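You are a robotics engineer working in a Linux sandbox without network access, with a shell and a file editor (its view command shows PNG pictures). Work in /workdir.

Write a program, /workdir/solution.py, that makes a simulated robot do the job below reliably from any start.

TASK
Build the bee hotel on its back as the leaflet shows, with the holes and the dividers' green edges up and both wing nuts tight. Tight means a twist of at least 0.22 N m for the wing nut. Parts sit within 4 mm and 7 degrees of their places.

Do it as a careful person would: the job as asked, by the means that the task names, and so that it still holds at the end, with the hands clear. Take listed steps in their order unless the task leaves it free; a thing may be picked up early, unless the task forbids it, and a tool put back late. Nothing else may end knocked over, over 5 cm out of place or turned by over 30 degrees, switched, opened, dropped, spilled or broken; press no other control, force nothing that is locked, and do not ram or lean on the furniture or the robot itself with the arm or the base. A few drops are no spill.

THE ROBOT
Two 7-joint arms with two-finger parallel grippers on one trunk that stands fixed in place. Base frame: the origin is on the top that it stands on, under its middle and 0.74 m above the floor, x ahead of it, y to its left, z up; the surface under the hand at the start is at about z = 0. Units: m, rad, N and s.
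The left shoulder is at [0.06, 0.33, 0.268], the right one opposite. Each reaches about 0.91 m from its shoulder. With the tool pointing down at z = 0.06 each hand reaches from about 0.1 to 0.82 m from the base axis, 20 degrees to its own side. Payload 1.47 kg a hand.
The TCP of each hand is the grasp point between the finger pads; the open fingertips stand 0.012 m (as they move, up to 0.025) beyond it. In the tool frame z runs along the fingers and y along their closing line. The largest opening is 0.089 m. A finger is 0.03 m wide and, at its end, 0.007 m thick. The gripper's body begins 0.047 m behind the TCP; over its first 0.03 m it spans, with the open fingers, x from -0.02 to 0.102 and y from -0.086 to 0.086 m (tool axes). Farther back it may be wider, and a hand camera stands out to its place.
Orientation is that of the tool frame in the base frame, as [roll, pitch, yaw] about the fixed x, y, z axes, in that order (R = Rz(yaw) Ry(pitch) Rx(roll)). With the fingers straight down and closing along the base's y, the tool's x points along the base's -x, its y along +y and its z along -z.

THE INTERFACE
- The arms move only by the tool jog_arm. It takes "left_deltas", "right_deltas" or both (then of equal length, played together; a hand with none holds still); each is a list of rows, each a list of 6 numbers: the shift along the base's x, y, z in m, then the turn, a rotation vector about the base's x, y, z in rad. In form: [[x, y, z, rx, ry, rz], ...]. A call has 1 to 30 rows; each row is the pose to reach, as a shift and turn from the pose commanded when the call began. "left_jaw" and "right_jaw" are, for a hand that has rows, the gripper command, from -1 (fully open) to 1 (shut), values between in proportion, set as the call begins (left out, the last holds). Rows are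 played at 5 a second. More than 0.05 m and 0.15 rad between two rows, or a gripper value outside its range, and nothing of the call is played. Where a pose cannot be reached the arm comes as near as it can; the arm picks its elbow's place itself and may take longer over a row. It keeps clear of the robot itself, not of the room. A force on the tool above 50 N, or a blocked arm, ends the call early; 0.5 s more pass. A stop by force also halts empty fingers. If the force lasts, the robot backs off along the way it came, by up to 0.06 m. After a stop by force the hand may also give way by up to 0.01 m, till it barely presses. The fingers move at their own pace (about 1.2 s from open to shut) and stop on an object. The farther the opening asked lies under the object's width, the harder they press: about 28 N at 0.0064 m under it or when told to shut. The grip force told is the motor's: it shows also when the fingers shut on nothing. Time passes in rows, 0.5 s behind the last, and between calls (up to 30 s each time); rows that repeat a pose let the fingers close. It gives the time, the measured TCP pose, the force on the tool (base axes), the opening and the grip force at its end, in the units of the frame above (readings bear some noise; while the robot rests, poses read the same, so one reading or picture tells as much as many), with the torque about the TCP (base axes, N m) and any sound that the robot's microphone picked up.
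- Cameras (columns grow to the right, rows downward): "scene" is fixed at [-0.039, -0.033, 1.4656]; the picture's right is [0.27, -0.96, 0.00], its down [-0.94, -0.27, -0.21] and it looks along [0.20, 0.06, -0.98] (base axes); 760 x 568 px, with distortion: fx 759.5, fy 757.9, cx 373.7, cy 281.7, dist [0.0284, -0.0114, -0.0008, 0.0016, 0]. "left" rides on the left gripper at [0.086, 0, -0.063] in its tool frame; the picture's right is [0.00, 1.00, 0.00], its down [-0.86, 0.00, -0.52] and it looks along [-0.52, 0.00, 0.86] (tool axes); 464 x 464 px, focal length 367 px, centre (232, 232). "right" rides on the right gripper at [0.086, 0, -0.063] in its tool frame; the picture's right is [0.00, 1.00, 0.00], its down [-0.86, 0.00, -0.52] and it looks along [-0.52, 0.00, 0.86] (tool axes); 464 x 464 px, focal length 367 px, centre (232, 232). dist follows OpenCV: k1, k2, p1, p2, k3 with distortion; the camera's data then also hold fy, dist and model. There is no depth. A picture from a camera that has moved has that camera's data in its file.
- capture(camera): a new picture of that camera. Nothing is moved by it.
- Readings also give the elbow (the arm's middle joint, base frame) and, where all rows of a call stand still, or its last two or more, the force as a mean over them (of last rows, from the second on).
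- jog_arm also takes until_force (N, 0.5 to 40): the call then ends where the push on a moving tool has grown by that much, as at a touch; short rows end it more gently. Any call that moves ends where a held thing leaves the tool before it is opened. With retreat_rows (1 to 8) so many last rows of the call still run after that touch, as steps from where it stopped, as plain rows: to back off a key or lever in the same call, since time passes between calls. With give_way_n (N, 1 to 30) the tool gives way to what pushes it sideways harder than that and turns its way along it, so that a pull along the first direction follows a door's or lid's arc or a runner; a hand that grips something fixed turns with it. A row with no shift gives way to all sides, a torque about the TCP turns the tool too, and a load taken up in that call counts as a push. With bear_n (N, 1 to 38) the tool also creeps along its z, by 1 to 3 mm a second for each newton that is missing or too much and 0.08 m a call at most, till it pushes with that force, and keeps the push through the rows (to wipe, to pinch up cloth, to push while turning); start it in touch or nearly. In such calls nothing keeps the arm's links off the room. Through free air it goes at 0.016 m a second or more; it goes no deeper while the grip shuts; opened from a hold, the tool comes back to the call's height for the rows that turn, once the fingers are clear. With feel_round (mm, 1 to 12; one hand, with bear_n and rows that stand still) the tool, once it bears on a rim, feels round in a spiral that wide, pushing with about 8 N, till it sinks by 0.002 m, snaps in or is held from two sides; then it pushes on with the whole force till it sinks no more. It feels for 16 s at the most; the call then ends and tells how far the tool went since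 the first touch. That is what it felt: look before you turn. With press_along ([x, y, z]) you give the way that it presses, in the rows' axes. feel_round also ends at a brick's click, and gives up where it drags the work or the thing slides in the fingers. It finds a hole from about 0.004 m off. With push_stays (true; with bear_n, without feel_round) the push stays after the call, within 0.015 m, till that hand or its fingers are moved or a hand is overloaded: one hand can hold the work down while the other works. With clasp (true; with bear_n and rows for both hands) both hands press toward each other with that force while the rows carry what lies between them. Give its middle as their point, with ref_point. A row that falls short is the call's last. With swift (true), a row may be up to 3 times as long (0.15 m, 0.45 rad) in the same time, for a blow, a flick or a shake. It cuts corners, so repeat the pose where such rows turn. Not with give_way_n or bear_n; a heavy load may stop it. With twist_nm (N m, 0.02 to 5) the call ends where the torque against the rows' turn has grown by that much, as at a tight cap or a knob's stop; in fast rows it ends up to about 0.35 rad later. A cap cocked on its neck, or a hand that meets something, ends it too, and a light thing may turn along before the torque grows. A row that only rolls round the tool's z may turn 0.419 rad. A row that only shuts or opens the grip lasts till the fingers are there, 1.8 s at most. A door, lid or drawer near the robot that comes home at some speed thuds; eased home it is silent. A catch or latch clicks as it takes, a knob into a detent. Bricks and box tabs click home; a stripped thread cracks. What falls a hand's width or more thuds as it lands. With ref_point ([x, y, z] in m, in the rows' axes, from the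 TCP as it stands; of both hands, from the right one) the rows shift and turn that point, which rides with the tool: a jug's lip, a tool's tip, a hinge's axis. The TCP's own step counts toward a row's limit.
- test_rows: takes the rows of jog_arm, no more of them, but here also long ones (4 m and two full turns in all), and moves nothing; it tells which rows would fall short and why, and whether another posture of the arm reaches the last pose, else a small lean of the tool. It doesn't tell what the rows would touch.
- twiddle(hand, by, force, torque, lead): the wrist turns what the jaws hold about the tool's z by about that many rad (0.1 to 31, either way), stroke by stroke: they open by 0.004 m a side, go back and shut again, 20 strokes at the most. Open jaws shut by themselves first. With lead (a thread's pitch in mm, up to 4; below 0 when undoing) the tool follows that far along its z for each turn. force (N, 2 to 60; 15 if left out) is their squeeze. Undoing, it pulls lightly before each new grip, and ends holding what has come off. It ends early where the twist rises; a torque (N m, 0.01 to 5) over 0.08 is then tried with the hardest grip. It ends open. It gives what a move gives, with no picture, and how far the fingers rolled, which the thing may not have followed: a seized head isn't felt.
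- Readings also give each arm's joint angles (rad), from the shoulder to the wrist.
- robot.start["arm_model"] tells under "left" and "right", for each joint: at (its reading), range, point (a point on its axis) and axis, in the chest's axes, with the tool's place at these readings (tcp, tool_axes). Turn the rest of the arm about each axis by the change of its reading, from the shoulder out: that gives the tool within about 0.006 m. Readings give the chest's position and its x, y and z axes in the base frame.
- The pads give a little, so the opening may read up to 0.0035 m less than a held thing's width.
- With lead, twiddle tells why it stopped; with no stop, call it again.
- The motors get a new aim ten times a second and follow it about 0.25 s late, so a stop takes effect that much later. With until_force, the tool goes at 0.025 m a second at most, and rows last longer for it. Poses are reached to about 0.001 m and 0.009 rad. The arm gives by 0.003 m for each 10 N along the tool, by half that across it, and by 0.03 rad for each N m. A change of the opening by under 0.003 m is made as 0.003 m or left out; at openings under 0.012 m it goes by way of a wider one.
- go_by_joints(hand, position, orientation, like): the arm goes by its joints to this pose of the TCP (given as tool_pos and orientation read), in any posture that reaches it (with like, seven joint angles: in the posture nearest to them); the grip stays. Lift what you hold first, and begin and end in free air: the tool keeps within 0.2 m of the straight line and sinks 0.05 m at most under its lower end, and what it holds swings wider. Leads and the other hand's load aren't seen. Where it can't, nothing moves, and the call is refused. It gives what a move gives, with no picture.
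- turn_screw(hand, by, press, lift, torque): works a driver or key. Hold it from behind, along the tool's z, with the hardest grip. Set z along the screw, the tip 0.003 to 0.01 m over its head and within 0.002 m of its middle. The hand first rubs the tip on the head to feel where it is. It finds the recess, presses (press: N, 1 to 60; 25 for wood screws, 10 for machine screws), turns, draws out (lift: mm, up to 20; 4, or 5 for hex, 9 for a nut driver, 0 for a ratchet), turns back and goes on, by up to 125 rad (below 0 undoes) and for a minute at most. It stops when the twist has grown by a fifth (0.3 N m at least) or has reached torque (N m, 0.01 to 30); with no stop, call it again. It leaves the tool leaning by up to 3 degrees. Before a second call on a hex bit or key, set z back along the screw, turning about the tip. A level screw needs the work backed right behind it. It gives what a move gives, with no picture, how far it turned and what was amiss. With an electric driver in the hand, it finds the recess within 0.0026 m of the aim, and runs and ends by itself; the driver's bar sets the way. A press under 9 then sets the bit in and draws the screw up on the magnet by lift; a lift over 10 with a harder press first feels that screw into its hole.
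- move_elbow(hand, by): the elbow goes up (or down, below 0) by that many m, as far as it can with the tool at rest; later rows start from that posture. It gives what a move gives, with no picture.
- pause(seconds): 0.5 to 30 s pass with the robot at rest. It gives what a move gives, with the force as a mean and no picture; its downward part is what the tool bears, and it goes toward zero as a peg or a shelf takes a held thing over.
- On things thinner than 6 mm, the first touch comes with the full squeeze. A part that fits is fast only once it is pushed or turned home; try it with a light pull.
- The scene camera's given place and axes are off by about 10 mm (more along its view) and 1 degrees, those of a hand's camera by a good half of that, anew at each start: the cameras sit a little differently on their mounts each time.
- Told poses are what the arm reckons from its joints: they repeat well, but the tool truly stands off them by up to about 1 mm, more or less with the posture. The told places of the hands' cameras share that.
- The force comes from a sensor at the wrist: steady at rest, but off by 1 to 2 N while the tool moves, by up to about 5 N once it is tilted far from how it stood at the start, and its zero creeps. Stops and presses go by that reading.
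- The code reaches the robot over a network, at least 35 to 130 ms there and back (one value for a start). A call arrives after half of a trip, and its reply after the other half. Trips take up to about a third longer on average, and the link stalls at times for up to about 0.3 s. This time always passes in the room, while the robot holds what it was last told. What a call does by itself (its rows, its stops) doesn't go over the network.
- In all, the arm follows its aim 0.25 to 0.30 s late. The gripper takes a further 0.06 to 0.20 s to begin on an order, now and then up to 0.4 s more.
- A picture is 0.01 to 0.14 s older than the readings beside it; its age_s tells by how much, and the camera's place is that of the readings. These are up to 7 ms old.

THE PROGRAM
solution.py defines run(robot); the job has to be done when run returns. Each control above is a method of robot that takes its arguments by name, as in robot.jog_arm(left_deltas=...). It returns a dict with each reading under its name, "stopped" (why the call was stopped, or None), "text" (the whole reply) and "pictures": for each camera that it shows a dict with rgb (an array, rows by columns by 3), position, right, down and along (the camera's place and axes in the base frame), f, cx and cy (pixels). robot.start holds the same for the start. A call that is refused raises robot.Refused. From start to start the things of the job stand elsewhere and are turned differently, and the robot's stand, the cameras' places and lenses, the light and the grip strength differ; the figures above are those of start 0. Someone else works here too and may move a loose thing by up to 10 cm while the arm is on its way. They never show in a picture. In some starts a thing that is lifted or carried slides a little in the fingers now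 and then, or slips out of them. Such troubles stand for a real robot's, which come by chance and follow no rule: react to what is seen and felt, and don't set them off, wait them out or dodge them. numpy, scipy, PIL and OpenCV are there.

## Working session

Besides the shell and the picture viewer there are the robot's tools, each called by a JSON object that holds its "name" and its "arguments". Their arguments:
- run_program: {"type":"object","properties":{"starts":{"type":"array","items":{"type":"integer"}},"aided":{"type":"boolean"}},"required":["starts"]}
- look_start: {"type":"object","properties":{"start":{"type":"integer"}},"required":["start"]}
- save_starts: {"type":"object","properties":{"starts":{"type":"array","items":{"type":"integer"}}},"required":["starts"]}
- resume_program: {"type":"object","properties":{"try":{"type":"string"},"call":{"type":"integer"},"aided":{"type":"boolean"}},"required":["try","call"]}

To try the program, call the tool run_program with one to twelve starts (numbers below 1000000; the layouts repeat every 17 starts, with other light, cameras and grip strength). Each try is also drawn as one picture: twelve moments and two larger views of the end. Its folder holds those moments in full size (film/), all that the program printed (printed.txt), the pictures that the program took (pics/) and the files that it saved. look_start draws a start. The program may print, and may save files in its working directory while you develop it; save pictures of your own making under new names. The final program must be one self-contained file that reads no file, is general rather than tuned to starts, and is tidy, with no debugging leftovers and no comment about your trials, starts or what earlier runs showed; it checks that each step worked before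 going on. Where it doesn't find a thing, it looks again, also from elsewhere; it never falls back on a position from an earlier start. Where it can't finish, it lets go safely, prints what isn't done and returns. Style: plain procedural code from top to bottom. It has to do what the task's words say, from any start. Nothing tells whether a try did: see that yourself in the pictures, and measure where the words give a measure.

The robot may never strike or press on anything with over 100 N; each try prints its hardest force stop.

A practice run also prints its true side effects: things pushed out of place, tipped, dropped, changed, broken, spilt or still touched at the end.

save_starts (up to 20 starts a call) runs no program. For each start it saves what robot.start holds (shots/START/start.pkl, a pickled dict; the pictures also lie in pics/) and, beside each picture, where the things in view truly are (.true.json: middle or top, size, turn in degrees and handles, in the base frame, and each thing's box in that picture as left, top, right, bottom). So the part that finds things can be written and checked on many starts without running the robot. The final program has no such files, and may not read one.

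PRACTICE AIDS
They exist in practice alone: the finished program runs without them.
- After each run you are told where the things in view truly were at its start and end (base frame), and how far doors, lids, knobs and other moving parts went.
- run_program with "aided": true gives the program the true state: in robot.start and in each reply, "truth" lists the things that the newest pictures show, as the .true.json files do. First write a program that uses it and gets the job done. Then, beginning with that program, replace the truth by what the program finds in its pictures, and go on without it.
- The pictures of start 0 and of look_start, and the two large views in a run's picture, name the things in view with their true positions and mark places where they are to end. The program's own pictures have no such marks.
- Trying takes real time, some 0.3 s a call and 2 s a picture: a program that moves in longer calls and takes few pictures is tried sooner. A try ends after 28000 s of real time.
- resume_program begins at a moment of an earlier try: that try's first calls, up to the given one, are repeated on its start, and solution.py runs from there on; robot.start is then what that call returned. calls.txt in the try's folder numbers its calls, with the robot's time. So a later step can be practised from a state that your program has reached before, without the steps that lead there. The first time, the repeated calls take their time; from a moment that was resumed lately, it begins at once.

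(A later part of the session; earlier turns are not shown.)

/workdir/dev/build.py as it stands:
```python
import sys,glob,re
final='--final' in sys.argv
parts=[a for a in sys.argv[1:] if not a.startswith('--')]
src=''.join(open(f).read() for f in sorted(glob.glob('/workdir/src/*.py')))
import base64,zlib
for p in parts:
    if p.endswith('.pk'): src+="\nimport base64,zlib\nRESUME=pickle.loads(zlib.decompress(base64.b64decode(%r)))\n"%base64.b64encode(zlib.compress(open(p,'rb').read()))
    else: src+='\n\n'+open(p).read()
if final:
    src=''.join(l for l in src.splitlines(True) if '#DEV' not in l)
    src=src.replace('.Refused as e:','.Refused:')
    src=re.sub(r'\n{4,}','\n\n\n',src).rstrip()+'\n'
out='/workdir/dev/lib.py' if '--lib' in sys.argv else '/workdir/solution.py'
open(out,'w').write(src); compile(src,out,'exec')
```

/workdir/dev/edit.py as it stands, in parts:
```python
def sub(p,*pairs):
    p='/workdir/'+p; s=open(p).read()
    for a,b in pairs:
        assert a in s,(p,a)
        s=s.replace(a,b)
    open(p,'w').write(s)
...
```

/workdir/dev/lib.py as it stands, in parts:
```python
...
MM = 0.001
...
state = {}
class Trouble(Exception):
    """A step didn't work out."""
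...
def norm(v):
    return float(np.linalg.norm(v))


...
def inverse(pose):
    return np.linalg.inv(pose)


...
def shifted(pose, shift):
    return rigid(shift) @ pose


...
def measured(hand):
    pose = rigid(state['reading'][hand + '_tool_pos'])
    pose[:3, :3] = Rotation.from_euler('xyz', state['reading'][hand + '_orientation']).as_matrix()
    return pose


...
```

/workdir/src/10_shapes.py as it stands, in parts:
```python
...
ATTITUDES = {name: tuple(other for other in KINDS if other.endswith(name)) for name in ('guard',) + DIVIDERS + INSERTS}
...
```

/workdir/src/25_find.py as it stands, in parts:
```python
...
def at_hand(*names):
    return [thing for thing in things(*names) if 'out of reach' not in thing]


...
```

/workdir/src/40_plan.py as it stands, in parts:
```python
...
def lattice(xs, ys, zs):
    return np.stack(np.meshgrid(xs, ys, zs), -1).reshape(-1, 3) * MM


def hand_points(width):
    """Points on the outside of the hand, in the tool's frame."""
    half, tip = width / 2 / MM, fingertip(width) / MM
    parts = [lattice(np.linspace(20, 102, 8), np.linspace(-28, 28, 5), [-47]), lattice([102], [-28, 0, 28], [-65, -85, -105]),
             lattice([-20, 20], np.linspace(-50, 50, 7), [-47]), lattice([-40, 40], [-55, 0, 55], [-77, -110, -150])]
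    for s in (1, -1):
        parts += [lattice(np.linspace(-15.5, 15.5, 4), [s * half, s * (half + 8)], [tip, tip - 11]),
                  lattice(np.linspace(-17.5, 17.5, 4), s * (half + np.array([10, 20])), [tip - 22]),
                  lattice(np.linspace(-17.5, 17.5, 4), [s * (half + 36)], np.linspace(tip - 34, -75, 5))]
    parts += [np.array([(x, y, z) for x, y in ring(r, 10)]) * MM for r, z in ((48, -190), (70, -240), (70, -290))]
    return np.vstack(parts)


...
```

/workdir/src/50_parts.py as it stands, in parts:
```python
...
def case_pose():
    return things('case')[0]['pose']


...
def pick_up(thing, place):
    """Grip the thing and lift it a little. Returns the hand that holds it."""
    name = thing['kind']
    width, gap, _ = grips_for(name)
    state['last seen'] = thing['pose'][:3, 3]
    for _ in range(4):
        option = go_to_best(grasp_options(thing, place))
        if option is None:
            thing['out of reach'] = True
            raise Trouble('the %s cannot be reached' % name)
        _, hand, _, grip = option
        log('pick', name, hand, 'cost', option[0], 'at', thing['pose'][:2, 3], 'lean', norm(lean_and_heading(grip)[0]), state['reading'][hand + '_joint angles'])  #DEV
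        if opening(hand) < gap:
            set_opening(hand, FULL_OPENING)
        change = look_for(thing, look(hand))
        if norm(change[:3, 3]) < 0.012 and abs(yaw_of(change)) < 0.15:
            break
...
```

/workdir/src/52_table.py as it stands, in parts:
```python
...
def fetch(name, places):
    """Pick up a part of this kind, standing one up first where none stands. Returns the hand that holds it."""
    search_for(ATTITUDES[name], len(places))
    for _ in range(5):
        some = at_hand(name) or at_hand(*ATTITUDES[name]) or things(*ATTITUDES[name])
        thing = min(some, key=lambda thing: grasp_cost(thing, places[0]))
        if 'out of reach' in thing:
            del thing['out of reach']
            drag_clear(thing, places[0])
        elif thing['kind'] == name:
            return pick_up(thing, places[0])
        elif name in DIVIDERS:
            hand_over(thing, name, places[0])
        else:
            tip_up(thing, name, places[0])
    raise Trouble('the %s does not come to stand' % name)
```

```bash
cd /workdir; for s in 0 3 5 9; do echo == $s; grep "laid\|prep\|drag\|TROUBLE\|hand over\|pick\|sits\|NOTE sh" runs/045_start$s/log.txt | cut -c1-130; done
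```

```text
== 0
68 125s pick short divider left cost 2.2521 at [0.2433 0.3484] lean 0.55 [-0.463, -1.504, 1.203, 2.789, 0.654, 1.553, 1.424]
82 146s laid short divider [0.3631 0.2312 0.0779]
84 150s pick long divider left cost 1.4762 at [0.32   0.3504] lean 0.55 [-0.126, -0.529, 0.614, 2.737, -0.236, 1.086, 2.096]
105 184s    sits long divider 0.9586 [0.6402 0.5222] -0.0911 TRUE [-0.8 -0.4  0. ] yaw 0.3 tilt 0
108 191s pick short divider left cost 0.6842 at [0.2801 0.35  ] lean 0.55 [-0.127, -0.71, 0.799, 2.78, 0.002, 1.171, 2.033]
128 222s    sits short divider 0.9859 [0.2777 0.1215] -0.0221 TRUE [-0.8 -0.2  0. ] yaw 0.2 tilt 0
131 225s TROUBLE the flat short divider cannot be reached
220 380s drag flat short divider left 1.4276 (np.float64(0.015000000000000003), np.float64(0.025980762113533156), 0)
224 392s    dragged [15.4148 26.6363 -0.1586] [-0.4 -1.7  3.8]
227 397s pick flat short divider left cost 0.6792 at [0.4094 0.2466] lean 0.0 [-0.155, -0.073, 0.374, 2.512, 0.038, 0.698, 0.201]
233 405s TROUBLE the fingers met something on their way to the flat short divider
239 414s pick flat short divider left cost 1.6924 at [0.4082 0.2426] lean 0.0 [-0.124, -0.079, 0.353, 2.513, 0.037, 0.7, 0.253]
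244 420s TROUBLE the fingers met something on their way to the flat short divider
250 427s pick flat short divider left cost 2.2373 at [0.4084 0.2424] lean 0.0 [-0.099, -0.075, 0.328, 2.512, 0.031, 0.703, 0.253]
255 434s TROUBLE the fingers met something on their way to the flat short divider
261 441s pick flat short divider left cost 2.6845 at [0.4082 0.2427] lean 0.0 [-0.08, -0.077, 0.309, 2.515, 0.028, 0.698, 0.264]
266 448s TROUBLE the fingers met something on their way to the flat short divider
272 459s pick flat short divider left cost 3.1515 at [0.4082 0.2425] lean 0.0 [0.269, -0.073, -0.047, 2.512, 0.0, 0.703, -2.864]
277 466s TROUBLE the fingers met something on their way to the flat short divider
283 478s pick flat short divider left cost 3.1377 at [0.4071 0.2424] lean 0.0 [-0.037, -0.072, 0.26, 2.51, 0.026, 0.707, 0.26]
288 484s TROUBLE the fingers met something on their way to the flat short divider
297 502s pick flat short divider right cost 3.5599 at [0.4081 0.2425] lean 0.0 [0.791, 0.948, 0.372, 1.019, -0.321, 1.225, 1.072]
311 525s    hand over 0.5332 [ 5.2342 -0.1488  0.    ] -0.0007 TRUE [-5.2 -0.2 -0.4] yaw 0.0 tilt 45
327 563s pick short divider left cost 1.6358 at [0.24 0.22] lean 0.55 [0.384, -0.14, -0.218, 2.44, 0.194, 1.346, -2.805]
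348 596s    sits short divider 0.9655 [ 0.3138 -0.1274] 0.0577 TRUE [-0.6  0.1  0. ] yaw -0.3 tilt 0
== 3
68 124s pick short divider left cost 2.4282 at [0.2428 0.3498] lean 0.55 [-0.48, -1.562, 1.208, 2.789, 0.681, 1.59, 1.384]
82 145s laid short divider [ 0.3897 -0.1166  0.0779]
84 149s pick long divider left cost 1.5281 at [0.3195 0.3503] lean 0.55 [-0.26, -0.595, 0.75, 2.745, -0.133, 1.066, 2.007]
105 182s    sits long divider 0.9752 [ 0.687  -0.0295] 0.2899 TRUE [-0.3  0.6  0. ] yaw 0.4 tilt 0
107 188s pick short divider left cost 0.8658 at [0.2798 0.3503] lean 0.55 [-0.253, -0.808, 0.927, 2.775, 0.127, 1.18, 1.922]
127 217s    sits short divider 1.0 [0.3916 0.2428] 0.4986 TRUE [-0.6 -0.3  0. ] yaw 0.2 tilt 0
136 229s TROUBLE the flat short divider cannot be reached
224 382s drag flat short divider left 0.8017 (np.float64(-0.051961524227066326), np.float64(-0.02999999999999998), 0)
228 396s    dragged [-5.33372e+01 -3.11404e+01  4.14000e-02] [-0.2 -0.9  4.5]
231 401s pick flat short divider left cost 0.1535 at [ 0.3671 -0.1315] lean 0.0 [0.979, 0.387, 0.056, 1.909, -0.021, 0.845, 1.25]
247 427s    hand over 0.6248 [-1.5911 -0.088   0.    ] 0.0026 TRUE [ 0.4  1.3 -2.4] yaw -0.1 tilt 45
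265 465s pick short divider right cost 0.2698 at [ 0.3 -0.1] lean 0.55 [0.56, -0.96, 0.92, 2.991, 0.284, 0.709, 1.103]
285 494s    sits short divider 1.0 [0.2002 0.2715] -0.2875 TRUE [ 0.  -0.1  0. ] yaw -0.1 tilt 0
== 5
63 117s pick short divider right cost 2.8195 at [0.2433 0.3483] lean 0.55 [0.887, 0.368, 0.391, 2.049, 0.182, 0.232, -0.518]
77 136s laid short divider [0.0948 0.1231 0.0779]
79 138s pick long divider right cost 1.6835 at [0.3188 0.3486] lean 0.55 [0.983, 0.517, 0.195, 1.777, 0.344, 0.38, -0.73]
99 167s    sits long divider 0.9869 [ 0.2822 -0.3327] -0.13 TRUE [0.1 0.5 0. ] yaw -0.0 tilt 0
101 171s pick short divider right cost 1.3875 at [0.2791 0.35  ] lean 0.55 [1.1, 0.387, 0.119, 1.963, 0.503, 0.309, -0.815]
121 198s    sits short divider 1.0 [-0.2356  0.0158] -0.1794 TRUE [0.7 0.7 0. ] yaw 0.2 tilt 0
152 248s TROUBLE the flat short divider cannot be reached
237 396s drag flat short divider right 1.2356 (np.float64(-0.06), np.float64(7.347880794884118e-18), 0)
241 409s    dragged [-60.0573   0.1611  -0.4586] [ 1.9 -0.2  4. ]
244 413s pick flat short divider right cost 0.0013 at [0.0434 0.1565] lean 0.0 [0.775, 0.201, 0.831, 2.26, -0.209, 0.756, 0.035]
246 416s TROUBLE the flat short divider is not where it was
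261 451s pick flat short divider right cost 2.0804 at [0.0532 0.157 ] lean 0.0 [0.745, 0.138, 0.831, 2.314, -0.157, 0.737, -0.072]
275 472s    hand over 0.7621 [ 1.6674 -0.3167  0.    ] -0.0047 TRUE [-0.7  0.9 -0.6] yaw 0.2 tilt 45
294 515s pick short divider right cost 1.1942 at [ 0.54 -0.14] lean 0.55 [0.054, 0.222, 0.716, 2.135, -0.848, 1.021, 2.056]
314 547s    sits short divider 0.9996 [-0.2374  0.2563] -0.2538 TRUE [0.8 0.6 0. ] yaw 0.1 tilt 0
== 9
69 127s pick short divider left cost 2.5965 at [0.2425 0.2501] lean 0.55 [-0.115, -0.632, 1.063, 2.594, 0.15, 1.299, 2.241]
83 147s laid short divider [0.3643 0.1987 0.0779]
85 151s pick long divider left cost 1.4536 at [0.3182 0.2504] lean 0.55 [0.71, -1.009, -1.066, 2.836, -0.335, 1.018, -1.426]
105 179s    sits long divider 0.9852 [-0.1241 -0.254 ] 0.0597 TRUE [0.2 0.8 0. ] yaw 0.1 tilt 0
107 182s pick short divider left cost 0.4713 at [0.2798 0.2505] lean 0.55 [0.463, -1.086, -1.002, 2.887, -0.323, 1.162, -1.559]
127 212s    sits short divider 1.0 [0.0643 0.2094] -0.3648 TRUE [-0.4  0.5  0. ] yaw -0.4 tilt 0
130 215s TROUBLE the flat short divider cannot be reached
217 360s drag flat short divider right 1.1134 (np.float64(1.8369701987210296e-18), np.float64(0.03), 0)
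221 372s    dragged [ 0.3995 29.9017 -0.3586] [ 0.2 -2.2  3.9]
224 378s pick flat short divider right cost 0.6174 at [0.3924 0.212 ] lean 0.0 [1.018, 0.641, 0.059, 1.506, -0.04, 0.991, 1.192]
240 405s    hand over 0.6805 [1.3586 1.3374 0.    ] 0.005 TRUE [-1.4 -1.3 -1.4] yaw -0.2 tilt 45
256 439s pick short divider left cost 0.2672 at [0.42 0.34] lean 0.55 [-0.602, -1.227, 1.265, 2.875, 0.859, 0.85, 0.646]
275 460s TROUBLE the short divider cannot be brought over its place
286 482s pick short divider left cost 0.4781 at [ 0.24 -0.14] lean 0.55 [0.195, 0.483, 0.752, 1.848, 0.215, 1.117, -2.005]
306 514s    sits short divider 1.0 [ 0.2667 -0.0206] 0.2734 TRUE [ 0.5 -0.5  0. ] yaw -0.1 tilt 0
```

```bash
cd /workdir; sed -n '/^227 /,/^244 /p' runs/045_start0/log.txt | grep -v seen | cut -c1-200; sed -n '/^265 /,/^276 /p' runs/045_start9/log.txt | grep -v seen | cut -c1-200 | head -20; ls runs/045_start0/v2[2-4]*; cd dev;  python3 tools.py 045_start0 3 1.1 221 228 232; grep -n "def case_shape" -A26 ../src/10_shapes.py
```

```text
227 397s pick flat short divider left cost 0.6792 at [0.4094 0.2466] lean 0.0 [-0.155, -0.073, 0.374, 2.512, 0.038, 0.698, 0.201]
229 399s    NOTE not recognised, share there 0.7599
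232 402s    near 0.032 0.7481 [ 0.0607 -0.0398] -0.0002 TRUE [-1.2 -0.6  0. ] yaw -0.0 tilt 90
233 405s    stop: stopped in row 10 (left hand): the force on the tool changed by as much as was asked; the commanded pose now l
233 405s TROUBLE the fingers met something on their way to the flat short divider
233 405s checkpoint 2
239 414s pick flat short divider left cost 1.6924 at [0.4082 0.2426] lean 0.0 [-0.124, -0.079, 0.353, 2.513, 0.037, 0.7, 0.253]
240 414s    NOTE not recognised, share there 0.763
243 417s    near 0.032 0.7362 [-0.315   0.0075] -0.0018 TRUE [-1.4 -0.4  0. ] yaw 0.0 tilt 90
244 420s    stop: stopped in row 11 (left hand): the force on the tool changed by as much as was asked; the commanded pose now l
runs/045_start0/v221_left.pkl
runs/045_start0/v229_left.pkl
runs/045_start0/v232_left.pkl
runs/045_start0/v240_left.pkl
runs/045_start0/v243_left.pkl
65:def case_shape(inner_edges):
66-    """The case on its back. Its origin is on the table under the middle of the cells; y points to the roof."""
67-    rim = rectangle(-92.9, 92.9, -64.7, 64.7)
68-    solids = [box(-92.9, 92.9, 53, 64.7, 0, 74.4), box(-92.9, 92.9, -64.7, -53, 0, 74.4),
69-              prism([(-93, 65), (93, 65), (0, 117)], 0, 70.4)]
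70-    lines = loop(rim, 74.4) + loop([(92.9, 57), rim[1], rim[0], (-92.9, 57)], 0)[:3] + uprights(rim[:2], 3, 71)
71-    lines += loop(circle(0, 87.5, 8.8, 20), 70.4)
72-    for s in (1, -1):
73-        post = rectangle(s * 92.9, s * 114.9, -13.9, 13.9)
74-        roof = [(0, 127.5), (s * 110.2, 65.8), (s * 105.8, 57.8), (0, 117)]
75-        solids += [box(s * 81, s * 92.9, -64.7, 64.7, 0, 74.4), prism(post, 0, 80.2), prism(roof, 0, 82.1),
76-                   prism(circle(s * 104, 0, 3.3, 8), 0, 104.4)]
77-        lines += loop(post, 80.2) + uprights(post[1:3], 3, 77) + loop(circle(s * 104, 0, 3.3, 10), 104.4)
78-        lines += loop(roof, 82.1)[:3] + loop(roof, 0)[:2] + uprights(roof[1:3], 3, 80)
79-        lines.append(((s * 5, 114.2, 70.4), (s * 85, 69.4, 70.4)))
80-        if inner_edges:
81-            lines += [((a, s * 53, 73.8), (b, s * 53, 73.8)) for a, b in ((-77, -34), (-22, 22), (34, 77))]
82-            lines += [((s * 81.1, a, 73.8), (s * 81.1, b, 73.8)) for a, b in ((-49, -6), (6, 49))]
83-            lines += uprights([(s * 81.1, 4.1), (s * 81.1, -4.1)] + [(x, s * 53) for x in (-32, -23.7, 23.7, 32)], 20, 68)
84-    return make_shape(solids, lines)
85-
86-
87-def fingers_shape(width):
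88-    """The lower and the far edge of each finger pad, in the tool's frame."""
89-    tip = fingertip(width) / MM - 0.9
90-    return make_shape([], [edge for y in (width / 2 / MM, -width / 2 / MM) for edge in
91-                           (((-11, y, tip), (11, y, tip)), ((-14.5, y, tip - 3), (-14.5, y, tip - 17)))], 1.0)Traceback (most recent call last):
  File "/workdir/dev/tools.py", line 74, in <module>
    show(sys.argv[1],sys.argv[4:],int(sys.argv[2]),float(sys.argv[3]))
    ~~~~^^^^^^^^^^^^^^^^^^^^^^^^^^^^^^^^^^^^^^^^^^^^^^^^^^^^^^^^^^^^^^
  File "/workdir/dev/tools.py", line 68, in show
    v=loads(run,n); items=[(KINDS[t['kind']]['shape'],t['pose']) for t in state['things'] if KINDS[t['kind']]['shape']]
  File "/workdir/dev/tools.py", line 62, in loads
    f=glob.glob(f'/workdir/runs/{run}*/v{int(n):03d}_*.pkl')[0]; d=pickle.load(open(f,'rb'))
      ~~~~~~~~~~~~~~~~~~~~~~~~~~~~~~~~~~~~~~~~~~~~~~~~~~~~~~^^^
IndexError: list index out of range
```

```bash
cd /workdir/dev; python3 tools.py 045_start0 3 1.1 221 229 232
```

```text
(no output)
```

View /workdir/tmp/a.png

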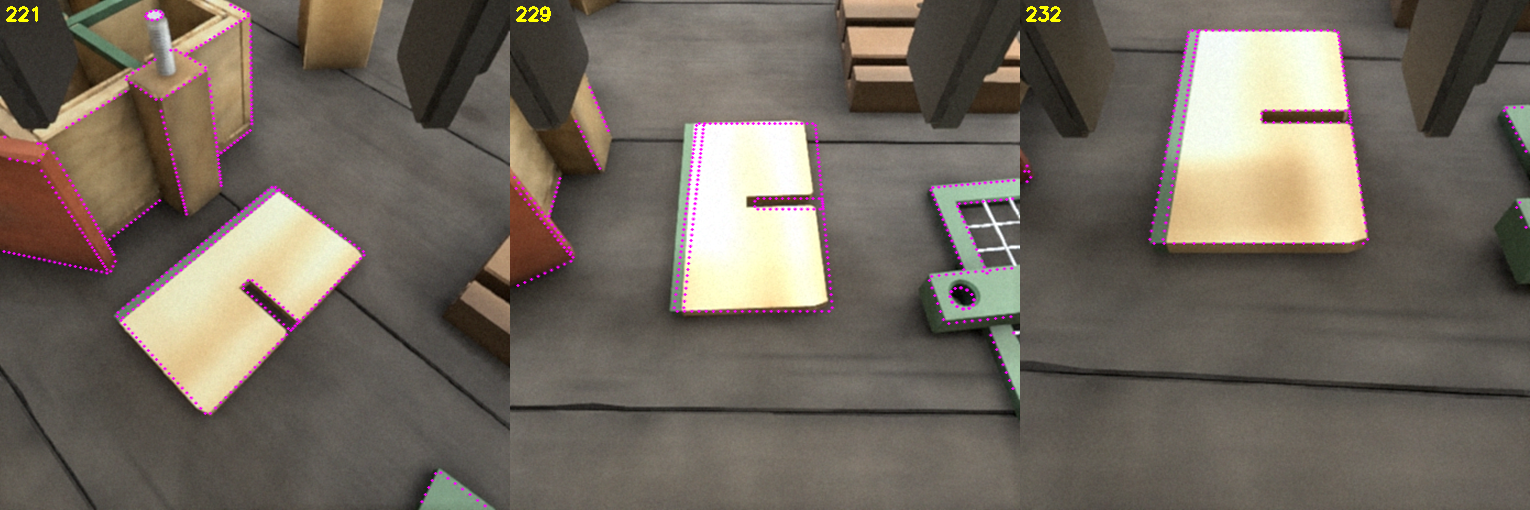

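```bash
cd /workdir; sed -n '/^256 /,/^275 .*TROUBLE/p' runs/045_start9/log.txt | grep -v seen | cut -c1-230 | head -20; cat src/55_case.py src/60_nuts.py | grep -v "#DEV"
```

```text
256 439s pick short divider left cost 0.2672 at [0.42 0.34] lean 0.55 [-0.602, -1.227, 1.265, 2.875, 0.859, 0.85, 0.646]
260 443s    near 0.032 0.8484 [-0.1175 -0.2554] 0.0007 TRUE [0.  0.2 0. ] yaw -0.4 tilt 0
262 446s    near 0 0.7631 [-0.2315 -0.2268] -0.0012 TRUE [-0.   0.5  0. ] yaw -0.4 tilt 0
264 449s    side push 0.006 0.0059
264 449s    width 0.0059 force [ 0.5 -0.5  0.5]
267 454s put short divider cost 0.1118 [0.028 0.   ] 0 0 [-0.093, -0.422, 1.082, 2.536, -0.145, 0.478, 1.07]
268 454s    in hand 1.0 [ 0.7  0.  -0. ] [ 0.   0.  -0.1] width 0.0059 TRUE [-0.5  0.2  0.9] yaw -0.3 tilt 0
268 454s    case 0.9508 [-0.2128 -0.2699] 0.0491 TRUE [0.5 0.1 0.5] yaw 0.1 tilt 0
269 457s    aimed [-1.8594  0.6671 -0.5125] 0.377
270 457s    in hand 1.0 [-0. -0. -0.] [ 0. -0.  0.] width 0.0059 TRUE [-0.4 -0.3  0.8] yaw 0.1 tilt 0
270 457s    case 0.891 [ 0.2466 -0.1248] 0.0016 TRUE [0.6 0.4 0.5] yaw 0.1 tilt 0
271 458s    aimed [-1.5977  0.7957 -0.1188] 0.391
272 458s    in hand 1.0 [-0.  0.  0.] [ 0.  0. -0.] width 0.0059 TRUE [-0.3  0.1  0.5] yaw 0.1 tilt 1
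272 458s    case 0.909 [-0.03    0.1133] 0.0061 TRUE [0.5 0.3 0.5] yaw 0.1 tilt 0
273 459s    aimed [-1.5576  0.6132 -0.8227] 0.38
274 459s    in hand 1.0 [0. 0. 0.] [ 0.  0. -0.] width 0.0059 TRUE [ 0.1 -0.1  0.8] yaw 0.1 tilt 0
274 459s    case 0.8997 [-0.0711  0.1519] -0.0015 TRUE [0.4 0.3 0.5] yaw 0.1 tilt 0
275 460s    aimed [-1.7685  0.2784 -0.529 ] 0.382
275 460s TROUBLE the short divider cannot be brought over its place
# ---------------------------------------------------------------- putting into the case

TRIES = [(0, 0), (0, 0), (1.3, 0), (-1.3, 0), (0, 0), (0, 1), (0, -1), (2.6, 0), (-2.6, 0)]


def measure_case(view, blockers=(), reach=0.004):
    """Follow the case in a close view. Returns whether it was seen there.
    While its inside shows, its height is fitted too, which keeps an error in the camera's height out of its place."""
    shape = FILLED_CASE if state['done'] else EMPTY_CASE
    case = things('case')[0]
    blockers = list(blockers) + [solid for name, place in state['done']
                                 for solid in placed(KINDS[name]['bulk'], case['pose'] @ place)]
    pose, share = fit_pose(view, shape, case['pose'], (0, 1, 5), blockers)
    guess = search_pose(view, shape, case['pose'], {0: (reach, MM), 1: (reach, MM), 5: (5 * reach, 0.01)}, blockers)
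    other, other_share = fit_pose(view, shape, guess, (0, 1, 5), blockers)
    if other_share > share + 0.05:
        pose, share = other, other_share
    if all(name != 'guard' for name, _ in state['done']):
        pose, share = fit_pose(view, EMPTY_CASE, pose, (0, 1, 2, 5), blockers, (4, 3, 2, 2))
        pose = at_height(pose, 0)
    change = inverse(case['pose']) @ pose
    if share > 0.5:
        case['pose'] = pose
    return share > 0.5


def find_case_again(hand):
    """Look for the case as a whole with this hand, which is empty."""
    middle = apply(case_pose(), (0, 0.016, 0.073))
    poses = [facing(middle, 0.38, azimuth(hand, middle) + turn, tilt) for turn, tilt in ((0, 0.3), (1.2, 0.1), (-1.2, 0.1))]
    for view in views_from(hand, poses):
        if note(view, ['case']):
            return
    raise Trouble('the case is not where it was')


def aim_at(hand, place, height):
    """Bring the held part this high above its place in the case, going by new pictures of both.
    Close above the case the guard hides it, so there the first picture has to do."""
    name = state['held']['kind']
    for attempt in range(4):
        check_hold()
        view = look(hand)
        part = check_divider_grip(view) if name in DIVIDERS else measure_grip(view)
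        if not (attempt and name == 'guard' or measure_case(view, placed(KINDS[name]['bulk'], part), 0.008)):
            return False
        goal = shifted(case_pose() @ place, (0, 0, height)) @ inverse(state['held']['grip'])
        goal = goal @ inverse(view['tool']) @ state['aim'][hand]
        change = inverse(state['aim'][hand]) @ goal
        if move(hand, goal, step=0.005, until_force=6):
            move(hand, shifted(state['aim'][hand], (0, 0, 0.02)))
            break
        if norm(change[:3, 3]) < 0.012 and norm(turn_of(change)) < 0.03 and norm((measured(hand) - goal)[:3, 3]) < 1.5 * MM:
            return True
    raise Trouble('the %s cannot be brought over its place' % name)


def place_options(hand, places, entry):
    """Each way round of each place, with the cost of the hand's pose there."""
    held, options = state['held'], []
    period = KINDS[held['kind']]['period']
    tall = [solid for solid in FILLED_CASE['solids'] if solid[-2, 3] < -0.076]
    solids = obstacles(things('case')[0]) + placed(tall, case_pose())
    points = hand_points(held['width'] + 0.012)
    for place in places:
        for turn in np.arange(0, 2 * PI - 0.01, period):
            turned = place @ flat(0, 0, turn)
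            pose = case_pose() @ turned @ inverse(held['grip'])
            if held['kind'] in INSERTS:
                pose = shifted(pose, (0, 0, RIM + 1.5 * MM - apply(pose, hand_points(held['width']))[:, 2].min()))
            hover = shifted(case_pose() @ turned, (0, 0, entry + 0.04)) @ inverse(held['grip'])
            room = clearance(line(hover, pose, 0.012), points, solids)
            if room > 1 * MM:
                options.append((crowding(room) + awkwardness(hand, pose), hand, [hover, pose], (place, turned)))
    return options


def is_fast(hand, free):
    """Try the held part with a light pull. One that is fast keeps the hand from rising or hangs the case's weight
    on it; free is the force that was read in free air."""
    level = at_height(state['aim'][hand], measured(hand)[2, 3])
    for lift in np.array([1.8, 3, 4.5, 6.5]) * MM:
        move(hand, shifted(level, (0, 0, lift)), step=MM, rest=2)
        if lift - (measured(hand) - level)[2, 3] > 1.6 * MM or (free - force(hand))[2] > 2.5:
            move(hand, level)
            return True
    return False


def put_in(hand, places):
    """Lower the held part into one of these places and let go. Returns the place and whether it went all the way.
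    A part that sticks on the way is let go as well, since pulling it out would lift the case."""
    name = state['held']['kind']
    for _ in range(3):
        entry = (STUD_TOP - 6 * MM if name == 'guard' else RIM) - places[0][2, 3]
        option = go_to_best(place_options(hand, places, entry))
        if option is None:
            raise Trouble('the place of the %s cannot be reached' % name)
        place, turned = option[3]
        x, y = TRIES[state['misses'] % len(TRIES)]
        if not aim_at(hand, turned @ flat(x * MM, y * MM, 0), entry + 5 * MM):
            find_case_again(OTHER[hand])
            continue
        start, free = state['aim'][hand], force(hand)
        depth = entry + 5 * MM
        if name in INSERTS:
            depth = apply(start, hand_points(opening(hand)))[:, 2].min() - RIM - 1.5 * MM
        end = shifted(start, (0, 0, -depth - (0 if name in INSERTS else 1.5 * MM)))
        stopped = descend(hand, end, [(depth - 12 * MM, 1.5 * MM), (6 * MM, 4 * MM), (0, 1.5 * MM)], 5)
        short = measured(hand)[2, 3] - (start[2, 3] - depth)
        check_hold()
        entered = short < depth - 6 * MM and stopped != 'fell short'
        if short < (48 if name in DIVIDERS else 3.5) * MM or entered and is_fast(hand, free):
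            let_go(hand)
            return place, short < 2.5 * MM
        state['misses'] += 1
        move(hand, shifted(start, (0, 0, 0.01)), step=0.012)
    raise Trouble('the %s does not go into its place' % name)


def sits_in_place(view, name, place):
    pose, share = locate(view, name, case_pose() @ place, 4 * MM, 0.8 * MM)
    change = inverse(case_pose() @ place) @ pose
    return share > 0.5 and norm(change[:3, 3]) < 3.5 * MM


def press_home(hand, name, place):
    """Where there is a doubt, press lightly on the part with the shut fingers and feel its height."""
    tops = apply(case_pose() @ place, [(x, 0, KINDS[name]['height'] + fingertip(0))
                                       for x in ((0,) if name in INSERTS else (0.045, -0.045))])
    options = []
    for turn in np.arange(4) * PI / 2:
        poses = [tool_pose(top, yaw_of(case_pose()) + turn) for top in tops]
        options.append((awkwardness(hand, poses[0]), hand, [shifted(poses[0], (0, 0, 0.08))] + poses, None))
    option = go_to_best(options)
    if option is None:
        raise Lost('the %s cannot be checked in its place' % name)
    set_opening(hand, 0)
    heights = []
    for pose in 3 * option[2][1:]:
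        move(hand, at_height(pose, state['aim'][hand][2, 3]))
        descend(hand, shifted(pose, (0, 0, -8 * MM)), [(0.065, 0.01), (0, 0.002)], 8)
        heights.append((measured(hand) - pose)[2, 3])
        move(hand, shifted(pose, (0, 0, 0.06)))
        if len(heights) >= len(tops) and max(heights[-len(tops):]) < 3.5 * MM:
            break
    else:
        raise Lost('the %s is stuck above its place' % name)
    set_opening(hand, FULL_OPENING)
    if heights[-1] < -6 * MM:
        raise Trouble('the %s is not in its place' % name)


def dropped_into(name, places):
    """Look whether a part that was lost above the case has dropped into one of its places, and press it home.
    Returns that place, or None."""
    near = state['last seen']
    if near is None or norm((near - case_pose()[:3, 3])[:2]) > 0.11:
        return None
    middle = apply(case_pose(), (0, 0, RIM))
    hand = min(HANDS, key=lambda hand: abs(state['aim'][hand][1, 3]))
    poses = [facing(middle, 0.3, azimuth(hand, middle) + turn, tilt) for turn, tilt in ((0, 0.3), (1.2, 0.1), (-1.2, 0.1))]
    for view in views_from(hand, poses):
        for place in places:
            for height in (0, 0.015, 0.03, 0.045):
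                home = shifted(case_pose() @ place, (0, 0, height))
                for _, _, pose in recognise(view, name, home[:3, 3], 0.008, home[2, 3]):
                    if abs(wrap(yaw_of(inverse(home) @ pose), KINDS[name]['period'])) < 0.1 or name in INSERTS:
                        press_home(hand, name, place)
                        return place
    return None


def fit_part(name, places):
    """Fetch a part of this kind, put it in one of the places and see that it sits there."""
    place = dropped_into(name, places)
    if place is not None:
        return place
    hand = fetch(name, places)
    place, home = put_in(hand, places)
    view = look(hand)
    measure_case(view, placed(KINDS[name]['bulk'], case_pose() @ place))
    if not (sits_in_place(view, name, place) and home):
        press_home(hand, name, place)
    return place


# ---------------------------------------------------------------- the wing nuts

PITCH, NUT_SEAT, TIGHT = 1.25 * MM, 96 * MM, 0.34


def twist(hand, angle, step, **options):
    """Turn clockwise about the fingers' axis, sinking with the thread; a turn back keeps the height."""
    start, count = state['aim'][hand], int(np.ceil(abs(angle) / step))
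    turns = np.arange(1, count + 1) * angle / count
    return play(hand, [start @ rigid((0, 0, max(0, turn) * PITCH / (2 * PI)), (0, 0, turn)) for turn in turns], **options)


def torque(hand):
    return state['reading'][hand + '_moment'][2]


def start_nut(hand, stud):
    """Set the held nut on the stud and turn it till the thread has it. Returns the nut's pose."""
    for _ in range(4):
        options = []
        for turn in np.arange(12) * PI / 6:
            place = stud @ flat(0, 0, turn)
            pose = case_pose() @ place @ inverse(state['held']['grip'])
            facing_case = -np.sign(stud[0, 3]) * np.cos(yaw_of(pose) - yaw_of(case_pose()))
            cost = awkwardness(hand, pose) + awkwardness(hand, pose @ flat(0, 0, PI / 2)) - 1.5 * facing_case
            options.append((cost, hand, [shifted(pose, (0, 0, 0.04)), pose, pose @ flat(0, 0, PI / 2)], place))
        option = go_to_best(options)
        if option is None:
            raise Trouble('the stud cannot be reached')
        if not (aim_at(hand, option[3], 0.02) and aim_at(hand, option[3], 6 * MM)):
            find_case_again(OTHER[hand])
            continue
        above, free = state['aim'][hand], force(hand)
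        descend(hand, shifted(above, (0, 0, -10 * MM)), [(0, 0.7 * MM)], 3)
        touch = shifted(above, (0, 0, measured(hand)[2, 3] - above[2, 3]))
        move(hand, shifted(touch, (0, 0, -0.7 * MM)))
        twist(hand, PI / 2, 0.12, twist_nm=0.12)
        if is_fast(hand, free):
            nut = state['aim'][hand] @ state['held']['grip']
            set_opening(hand, 0.05)
            state['held'] = None
            return flat(*nut[:2, 3], yaw_of(nut), nut[2, 3])
        move(hand, shifted(state['aim'][hand], (0, 0, 0.02)), step=0.01)
        check_hold()
        slid = (touch @ state['held']['grip'])[2, 3] - STUD_TOP
        state['held']['grip'] = shifted(state['held']['grip'], (0, 0, max(slid, -MM)))
    raise Trouble('the wing nut does not catch the thread')


def over_wings(nut, heading):
    return tool_pose(apply(nut, (0, 0, 13 * MM + fingertip(3 * MM))), heading)


def stroke_start(hand, nut):
    """The wrist's roll from which half a turn is free of the robot and of all else."""
    level, roll = over_wings(nut, yaw_of(state['aim'][hand])), present_roll(hand)
    solids, points = obstacles(things('case')[0]), hand_points(0.05)
    for first in PI / 2 + np.array([0, 0.4, -0.4, 0.8, -0.8, 1.1, -1.1]):
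        rolls = np.r_[np.linspace(roll, first + 0.1, 8), np.linspace(first + 0.1, first - PI - 0.1, 14)]
        poses = [level @ flat(0, 0, roll - other) for other in rolls]
        if clearance(poses, points, solids) > 5 * MM and in_reach(hand, poses):
            return first
    raise Trouble('the hand has no room to turn the wing nut')


def wing_grip(hand, nut, first):
    """Turn the open fingers back to both sides of the wings, as near to the given roll as may be, and shut them."""
    heading, most = yaw_of(state['aim'][hand]), first + 0.08 - present_roll(hand)
    back = most - (heading + most - yaw_of(nut)) % PI
    turns = np.linspace(0, back, int(abs(back) / 0.4) + 2)
    if play(hand, [over_wings(nut, heading + turn) for turn in turns]):
        raise Trouble('the hand cannot turn back over the wing nut')
    if not 1.5 * MM < set_opening(hand, 0) < 7 * MM:
        raise Trouble('the wings of the nut are not between the fingers')


def tighten(hand, slack):
    """Turn on in small steps till three readings in a row show the wanted twist. Returns their mean."""
    readings = []
    while len(readings) < 3 or (np.mean(readings[-3:]) <= TIGHT and len(readings) < 22):
        play(hand, [state['aim'][hand] @ flat(0, 0, 0.025)] * 2)
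        readings.append(torque(hand) - slack)
    return np.mean(readings[-3:])


def screw_down(hand, nut):
    """Turn the nut down in half turns till it takes the wanted twist."""
    first = stroke_start(hand, nut['pose'])
    for _ in range(22):
        slack = torque(hand)
        wing_grip(hand, nut['pose'], first)
        start, angle = state['aim'][hand], max(0.1, present_roll(hand) - first + PI)
        stopped = twist(hand, angle, 0.27, twist_nm=0.13)
        reached = tighten(hand, slack) if stopped or torque(hand) - slack > 0.12 else 0
        turn = (yaw_of(start) - yaw_of(measured(hand)) + 1) % (2 * PI) - 1
        nut['pose'] = nut['pose'] @ flat(0, 0, -turn, max(-turn * PITCH / (2 * PI), NUT_SEAT - MM - nut['pose'][2, 3]))
        set_opening(hand, 0.05)
        if reached > TIGHT:
            return
    raise Trouble('the wing nut does not get tight')


def back_to_nut(nut):
    """Look at a nut that was left on its stud and bring the open fingers round it. Returns the hand."""
    options = []
    for hand in HANDS:
        for roll in (0, 1.2, -1.2):
            pose = over_wings(nut['pose'], azimuth(hand, nut['pose'][:3, 3]) + roll)
            failures = sum(hand == other for other in nut['hands'])
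            options.append((awkwardness(hand, pose) + failures, hand, [shifted(pose, (0, 0, 0.06)), pose], None))
    option = go_to_best(options)
    if option is None:
        raise Trouble('the wing nut on its stud cannot be reached')
    hand = option[1]
    nut['hands'].append(hand)
    set_opening(hand, FULL_OPENING)
    view = look(hand)
    measure_case(view, reach=0.015)
    stud = at_height(case_pose() @ nut['stud'], nut['pose'][2, 3])
    found = recognise(view, 'standing nut', stud[:3, 3], 0.01, stud[2, 3])
    if not found:
        state['started'] = None
        raise Trouble('the wing nut is not on its stud')
    nut['pose'] = flat(*stud[:2, 3], yaw_of(found[0][2]), stud[2, 3])
    set_opening(hand, 0.05)
    if descend(hand, over_wings(nut['pose'], yaw_of(state['aim'][hand])), [(0, 0.004)], 5):
        raise Trouble('the fingers met something on their way to the wing nut')
    return hand


def fit_nut(studs):
    """Fetch a wing nut, set it on one of the studs and screw it tight; after a mishap go on with the same nut."""
    if state['started']:
        hand = back_to_nut(state['started'])
    else:
        hand = fetch('standing nut', studs)
        stud = min(studs, key=lambda stud: abs(radius(hand, (case_pose() @ stud)[:3, 3]) - 0.45))
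        state['started'] = {'stud': stud, 'pose': start_nut(hand, stud), 'hands': [hand]}
    nut = state['started']
    screw_down(hand, nut)
    move(hand, shifted(state['aim'][hand], (0, 0, 0.06)), width=FULL_OPENING)
    if nut['pose'][2, 3] > NUT_SEAT + 4 * MM:
        raise Lost('a wing nut is tight before it has reached the guard')
    measure_case(look(hand), reach=0.015)
    return nut['stud']
```

```bash
cd /workdir; cat > dev/e.py <<'EOF'
from edit import *
sub('src/55_case.py',
("""        goal = shifted(case_pose() @ place, (0, 0, height)) @ inverse(state['held']['grip'])
        goal = goal @ inverse(view['tool']) @ state['aim'][hand]
""","""        wanted = shifted(case_pose() @ place, (0, 0, height)) @ inverse(state['held']['grip'])
        goal = wanted @ inverse(view['tool']) @ state['aim'][hand]
"""),
("norm((measured(hand) - goal)[:3, 3]) < 1.5 * MM","norm((measured(hand) - wanted)[:3, 3]) < 1.5 * MM"))
sub('src/40_plan.py',
("""[s * (half + 36)], np.linspace(tip - 34, -75, 5))]""","""[s * (half + 36)], np.linspace(tip - 34, -75, 5)),
                  lattice(np.linspace(-17.5, 17.5, 5), [s * (1.2 * half + 33)], [-47, -60, -75])]"""))
sub('src/25_find.py',("if 'out of reach' not in thing]","if thing.get('blocked', 0) < 3]"))
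sub('src/50_parts.py',("thing['out of reach'] = True","thing['blocked'] = 3"),
("""7 * MM:
                raise Trouble('the fingers met""","""7 * MM:
                thing['blocked'] = thing.get('blocked', 0) + 1
                raise Trouble('the fingers met"""))
sub('src/52_table.py',("""        if 'out of reach' in thing:
            del thing['out of reach']
""","""        if not at_hand(*ATTITUDES[name]):
            thing['blocked'] = 0
"""))
EOF
cd dev; python3 e.py; cd ..; grep -n "out of reach\|at_hand" src/*.py; cat dev/spill.py | head -50
```

```text
src/25_find.py:115:def at_hand(*names):
src/40_plan.py:269:            if len(at_hand(*names)) < enough:
src/52_table.py:188:        some = at_hand(name) or at_hand(*ATTITUDES[name]) or things(*ATTITUDES[name])
src/52_table.py:190:        if not at_hand(*ATTITUDES[name]):
def lay_over(name):
    """practice: tip an upright insert on its side, and maybe once more"""
    RESTS[name]=np.eye(4)
    places=dict(STEPS)[name]; thing=easiest(things(name),places[0])
    hand=pick_up(thing,places[0]); pts=apply(state['held']['grip'],np.array([(x,y,z) for x,y in OUTLINES[name] for z in (0,65)])*MM)
    option=go_to_best(tipping_options(hand,1.3,pts)); above,over,pose=option[2]
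    log('lay at',option[3][:2,3],option[0])
    play(hand,line(above,over)+line(over,shifted(pose,(0,0,0.03)),0.015)); descend(hand,shifted(pose,(0,0,-0.004)),[(0,MM)],3)
    set_opening(hand,0.07); state['held']=None
    play(hand,line(state['aim'][hand],over,0.02)+line(over,above))
    t={'kind':'lying '+name,'pose':option[3]@flat(0,0,PI),'holes found':True}; state['things'].append(t)
    return t
def run(robot):
    begin(robot); take_stock(); rng=np.random.default_rng(int(robot.start['left_tool_pos'][0]*1e4))
    for name in INSERTS:
      try:
        state.update({'tried': [], 'misses': 0, 'last seen': None,'mishaps':[]}); places=dict(STEPS)[name]
        t=lay_over(name)
        if rng.random()<0.6:
            t['pose']=t['pose']@flat(0,0,PI); tip_up(t,name,places[0]); t=state['things'][-1]; log('   NOTE upturned')
        forget(t); state['last seen']=t['pose'][:3,3]; checkpoint()
        for _ in range(8):
            try:
                search_for(ATTITUDES[name],2)
                fallen=things(*ATTITUDES[name][1:]); log('NOTE fallen',[(t['kind'],t['pose'][:2,3].round(3)) for t in fallen])
                if not fallen: break
                tip_up(fallen[0],name,places[0])
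            except Trouble as e:
                log('TROUBLE',e); free_hands()
        t=state['things'][-1]; hand=pick_up(t,places[0]); set_down(hand)
      except Exception as e:
        print(name,traceback.format_exc()[-400:]); free_hands()
```

```bash
cd /workdir; cat dev/sum.py; for r in runs/03[3-9]_* runs/04[12]_*; do grep -B4 "TROUBLE.*slipped out" $r/log.txt 2>/dev/null | grep "stop: .*left the tool\|slipped out" | sed "s#^#${r#runs/} #" | cut -c1-110; done | head -70
```

```text
import sys,re,glob
import numpy as np
for r in sorted(sum([glob.glob(f'/workdir/runs/{a}*') for a in sys.argv[1:]],[])):
    print('==',r.split('/')[-1]); last=''; tests=0
    try: L=open(r+'/log.txt').read().splitlines()
    except: continue
    for l in L:
        w=l.split()
        if len(w)<3: continue
        if w[2]=='pick': last=' '.join(w[3:6])
        show=False
        if 'test:' in l: tests+=1
        m=re.search(r'in hand (\S+) \[(.*?)\] \[(.*?)\]',l)
        if m:
            s=float(m[1]); d=np.array(m[2].split(),float); a=np.array(m[3].split(),float)
            show= s<0.58 or abs(d).max()>1.6 or abs(a).max()>2.5
        m=re.search(r'near \S+ (\S+) \[(.*?)\]',l)
        if m: show= float(m[1])<0.5 or abs(np.array(m[2].split(),float)).max()>2
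        m=re.search(r'   case (\S+) \[(.*?)\]',l)
        if m: show= float(m[1])<0.55 or abs(np.array(m[2].split(),float)).max()>3
        m=re.search(r'sits \D+ (\S+) \[(.*?)\]',l)
        if m: show= float(m[1])<0.65 or abs(np.array(m[2].split(),float)).max()>2.5
        m=re.search(r'short by (\S+) force',l)
        if m: show= float(m[1])>1.5
        m=re.search(r'TRUE \[(.*?)\]',l)
        if m and 'stroke' not in l and 'sits' not in l and abs(np.array(m[1].split(),float)).max()>2.2: show=True
        if re.search('TROUBLE|trouble|fell short|no route|refused|NOTE',l): show=True
        if 'stop:' in l and 'as was asked' not in l and 'torque grew' not in l: show=True
        if show: print('  ',last[:12],'|',re.sub(r'\s+',' ',l)[:170])
    print('   failed tests',tests,'; last:',L[-1][:80])
033_start31 164 270s    stop: stopped in row 6 (right hand): the held thing left the tool; the commanded pose 
033_start31 164 270s TROUBLE the block has slipped out of the fingers
033_start37 289 446s    stop: stopped in row 7 (right hand): the held thing left the tool; the commanded pose 
033_start37 289 446s TROUBLE the block has slipped out of the fingers
033_start45 75 135s    stop: stopped in row 7 (right hand): the held thing left the tool; the commanded pose i
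033_start45 75 135s TROUBLE the long divider has slipped out of the fingers
037_start37 214 348s    stop: stopped in row 7 (right hand): the held thing left the tool; the commanded pose 
037_start37 214 348s TROUBLE the log has slipped out of the fingers
037_start37 233 375s    stop: stopped in row 10 (right hand): the held thing left the tool; the commanded pose
037_start37 233 375s TROUBLE the lying log has slipped out of the fingers
037_start37 293 471s    stop: stopped in row 6 (right hand): the held thing left the tool; the commanded pose 
037_start37 293 471s TROUBLE the cane bundle has slipped out of the fingers
037_start37 549 871s    stop: stopped in row 1 (right hand): the held thing left the tool; the commanded pose 
037_start37 549 871s TROUBLE the lying nut has slipped out of the fingers
037_start41 162 254s    stop: stopped in row 4 (right hand): the held thing left the tool; the commanded pose 
037_start41 162 254s TROUBLE the block has slipped out of the fingers
037_start41 360 560s    stop: stopped in row 10 (right hand): the held thing left the tool; the commanded pose
037_start41 360 560s TROUBLE the lying nut has slipped out of the fingers
037_start53 299 446s    stop: stopped in row 17 (left hand): the held thing left the tool; the commanded pose 
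037_start53 299 446s TROUBLE the lying nut has slipped out of the fingers
037_start53 367 528s    stop: stopped in row 7 (left hand): the held thing left the tool; the commanded pose i
037_start53 367 528s TROUBLE the nut on both wings has slipped out of the fingers
037_start53 390 568s    stop: stopped in row 5 (right hand): the held thing left the tool; the commanded pose 
037_start53 390 568s TROUBLE the nut on both wings has slipped out of the fingers
037_start53 531 795s    stop: stopped in row 7 (right hand): the held thing left the tool; the commanded pose 
037_start53 531 795s TROUBLE the lying nut has slipped out of the fingers
037_start53 552 830s    stop: stopped in row 25 (right hand): the held thing left the tool; the commanded pose
037_start53 552 830s TROUBLE the upturned nut has slipped out of the fingers
037_start54 126 209s    stop: stopped in row 9 (left hand): the held thing left the tool; the commanded pose i
037_start54 126 209s TROUBLE the short divider has slipped out of the fingers
037_start55 82 137s    stop: stopped in row 9 (right hand): the held thing left the tool; the commanded pose i
037_start55 82 137s TROUBLE the long divider has slipped out of the fingers
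041_start51 343 511s    stop: stopped in row 7 (right hand): the held thing left the tool; the commanded pose 
041_start51 343 511s TROUBLE the cane bundle has slipped out of the fingers
041_start55 475 756s    stop: stopped in row 6 (left hand): the held thing left the tool; the commanded pose i
041_start55 475 756s TROUBLE the lying nut has slipped out of the fingers
041_start56 337 482s    stop: stopped in row 16 (right hand): the held thing left the tool; the commanded pose
041_start56 337 482s TROUBLE the nut on both wings has slipped out of the fingers
041_start59 330 506s    stop: stopped in row 7 (left hand): the held thing left the tool; the commanded pose i
041_start59 330 506s TROUBLE the guard has slipped out of the fingers
041_start61 471 720s    stop: stopped in row 18 (left hand): the held thing left the tool; the commanded pose 
041_start61 471 720s TROUBLE the nut on both wings has slipped out of the fingers
041_start64 79 133s    stop: stopped in row 1 (left hand): the held thing left the tool; the commanded pose is
041_start64 79 133s TROUBLE the long divider has slipped out of the fingers
041_start64 218 355s    stop: stopped in row 7 (right hand): the held thing left the tool; the commanded pose 
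041_start64 218 355s TROUBLE the block has slipped out of the fingers
041_start64 301 471s    stop: stopped in row 6 (right hand): the held thing left the tool; the commanded pose 
041_start64 301 471s TROUBLE the log has slipped out of the fingers
041_start64 389 594s    stop: stopped in row 8 (left hand): the held thing left the tool; the commanded pose i
041_start64 389 594s TROUBLE the guard has slipped out of the fingers
042_start56 94 154s TROUBLE the short divider has slipped out of the fingers
042_start56 309 490s    stop: stopped in row 6 (right hand): the held thing left the tool; the commanded pose 
042_start56 309 490s TROUBLE the block has slipped out of the fingers
042_start56 416 638s    stop: stopped in row 10 (right hand): the held thing left the tool; the commanded pose
042_start56 416 638s TROUBLE the cane bundle has slipped out of the fingers
042_start56 488 751s    stop: stopped in row 15 (right hand): the held thing left the tool; the commanded pose
042_start56 488 751s TROUBLE the cane bundle has slipped out of the fingers
042_start66 183 309s    stop: stopped in row 7 (right hand): the held thing left the tool; the commanded pose 
042_start66 183 309s TROUBLE the block has slipped out of the fingers
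042_start68 100 165s    stop: stopped in row 7 (left hand): the held thing left the tool; the commanded pose i
042_start68 100 165s TROUBLE the short divider has slipped out of the fingers
042_start70 320 511s    stop: stopped in row 7 (left hand): the held thing left the tool; the commanded pose i
042_start70 320 511s TROUBLE the guard has slipped out of the fingers
042_start70 379 601s    stop: stopped in row 4 (left hand): the held thing left the tool; the commanded pose i
042_start70 379 601s TROUBLE the standing nut has slipped out of the fingers
042_start70 589 955s    stop: stopped in row 11 (left hand): the held thing left the tool; the commanded pose 
042_start70 589 955s TROUBLE the standing nut has slipped out of the fingers
```

```bash
cd /workdir; cp -r src tmp/src_046; python3 dev/build.py; cat dev/leaf.py
```

```text
from tools import *
ims=[]
for r in RUNS:
    setup(r); vs=runviews(r)
    t=truth(vs,'leaflet')
    if not t: print(r,'none'); continue
    t=t[0]
    pose=flat(*t['centre'][:2],np.radians(t['yaw']),t['centre'][2])@rigid(turn=(np.arctan2(0.81,0.587),0,0))
    def merit(v):
        pts=apply(pose,[(x,y,0) for x in (-.2,0,.2) for y in (-.16,-.08)])
        return in_sight(v,pts).sum()-norm(camera_of(v)[:3,3]-pose[:3,3])
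    v=max(vs,key=merit)
    ims.append(ortho(v,pose,(-220,220),(-175,0),s=1.15,grid=1000))
tile(ims,3)
```

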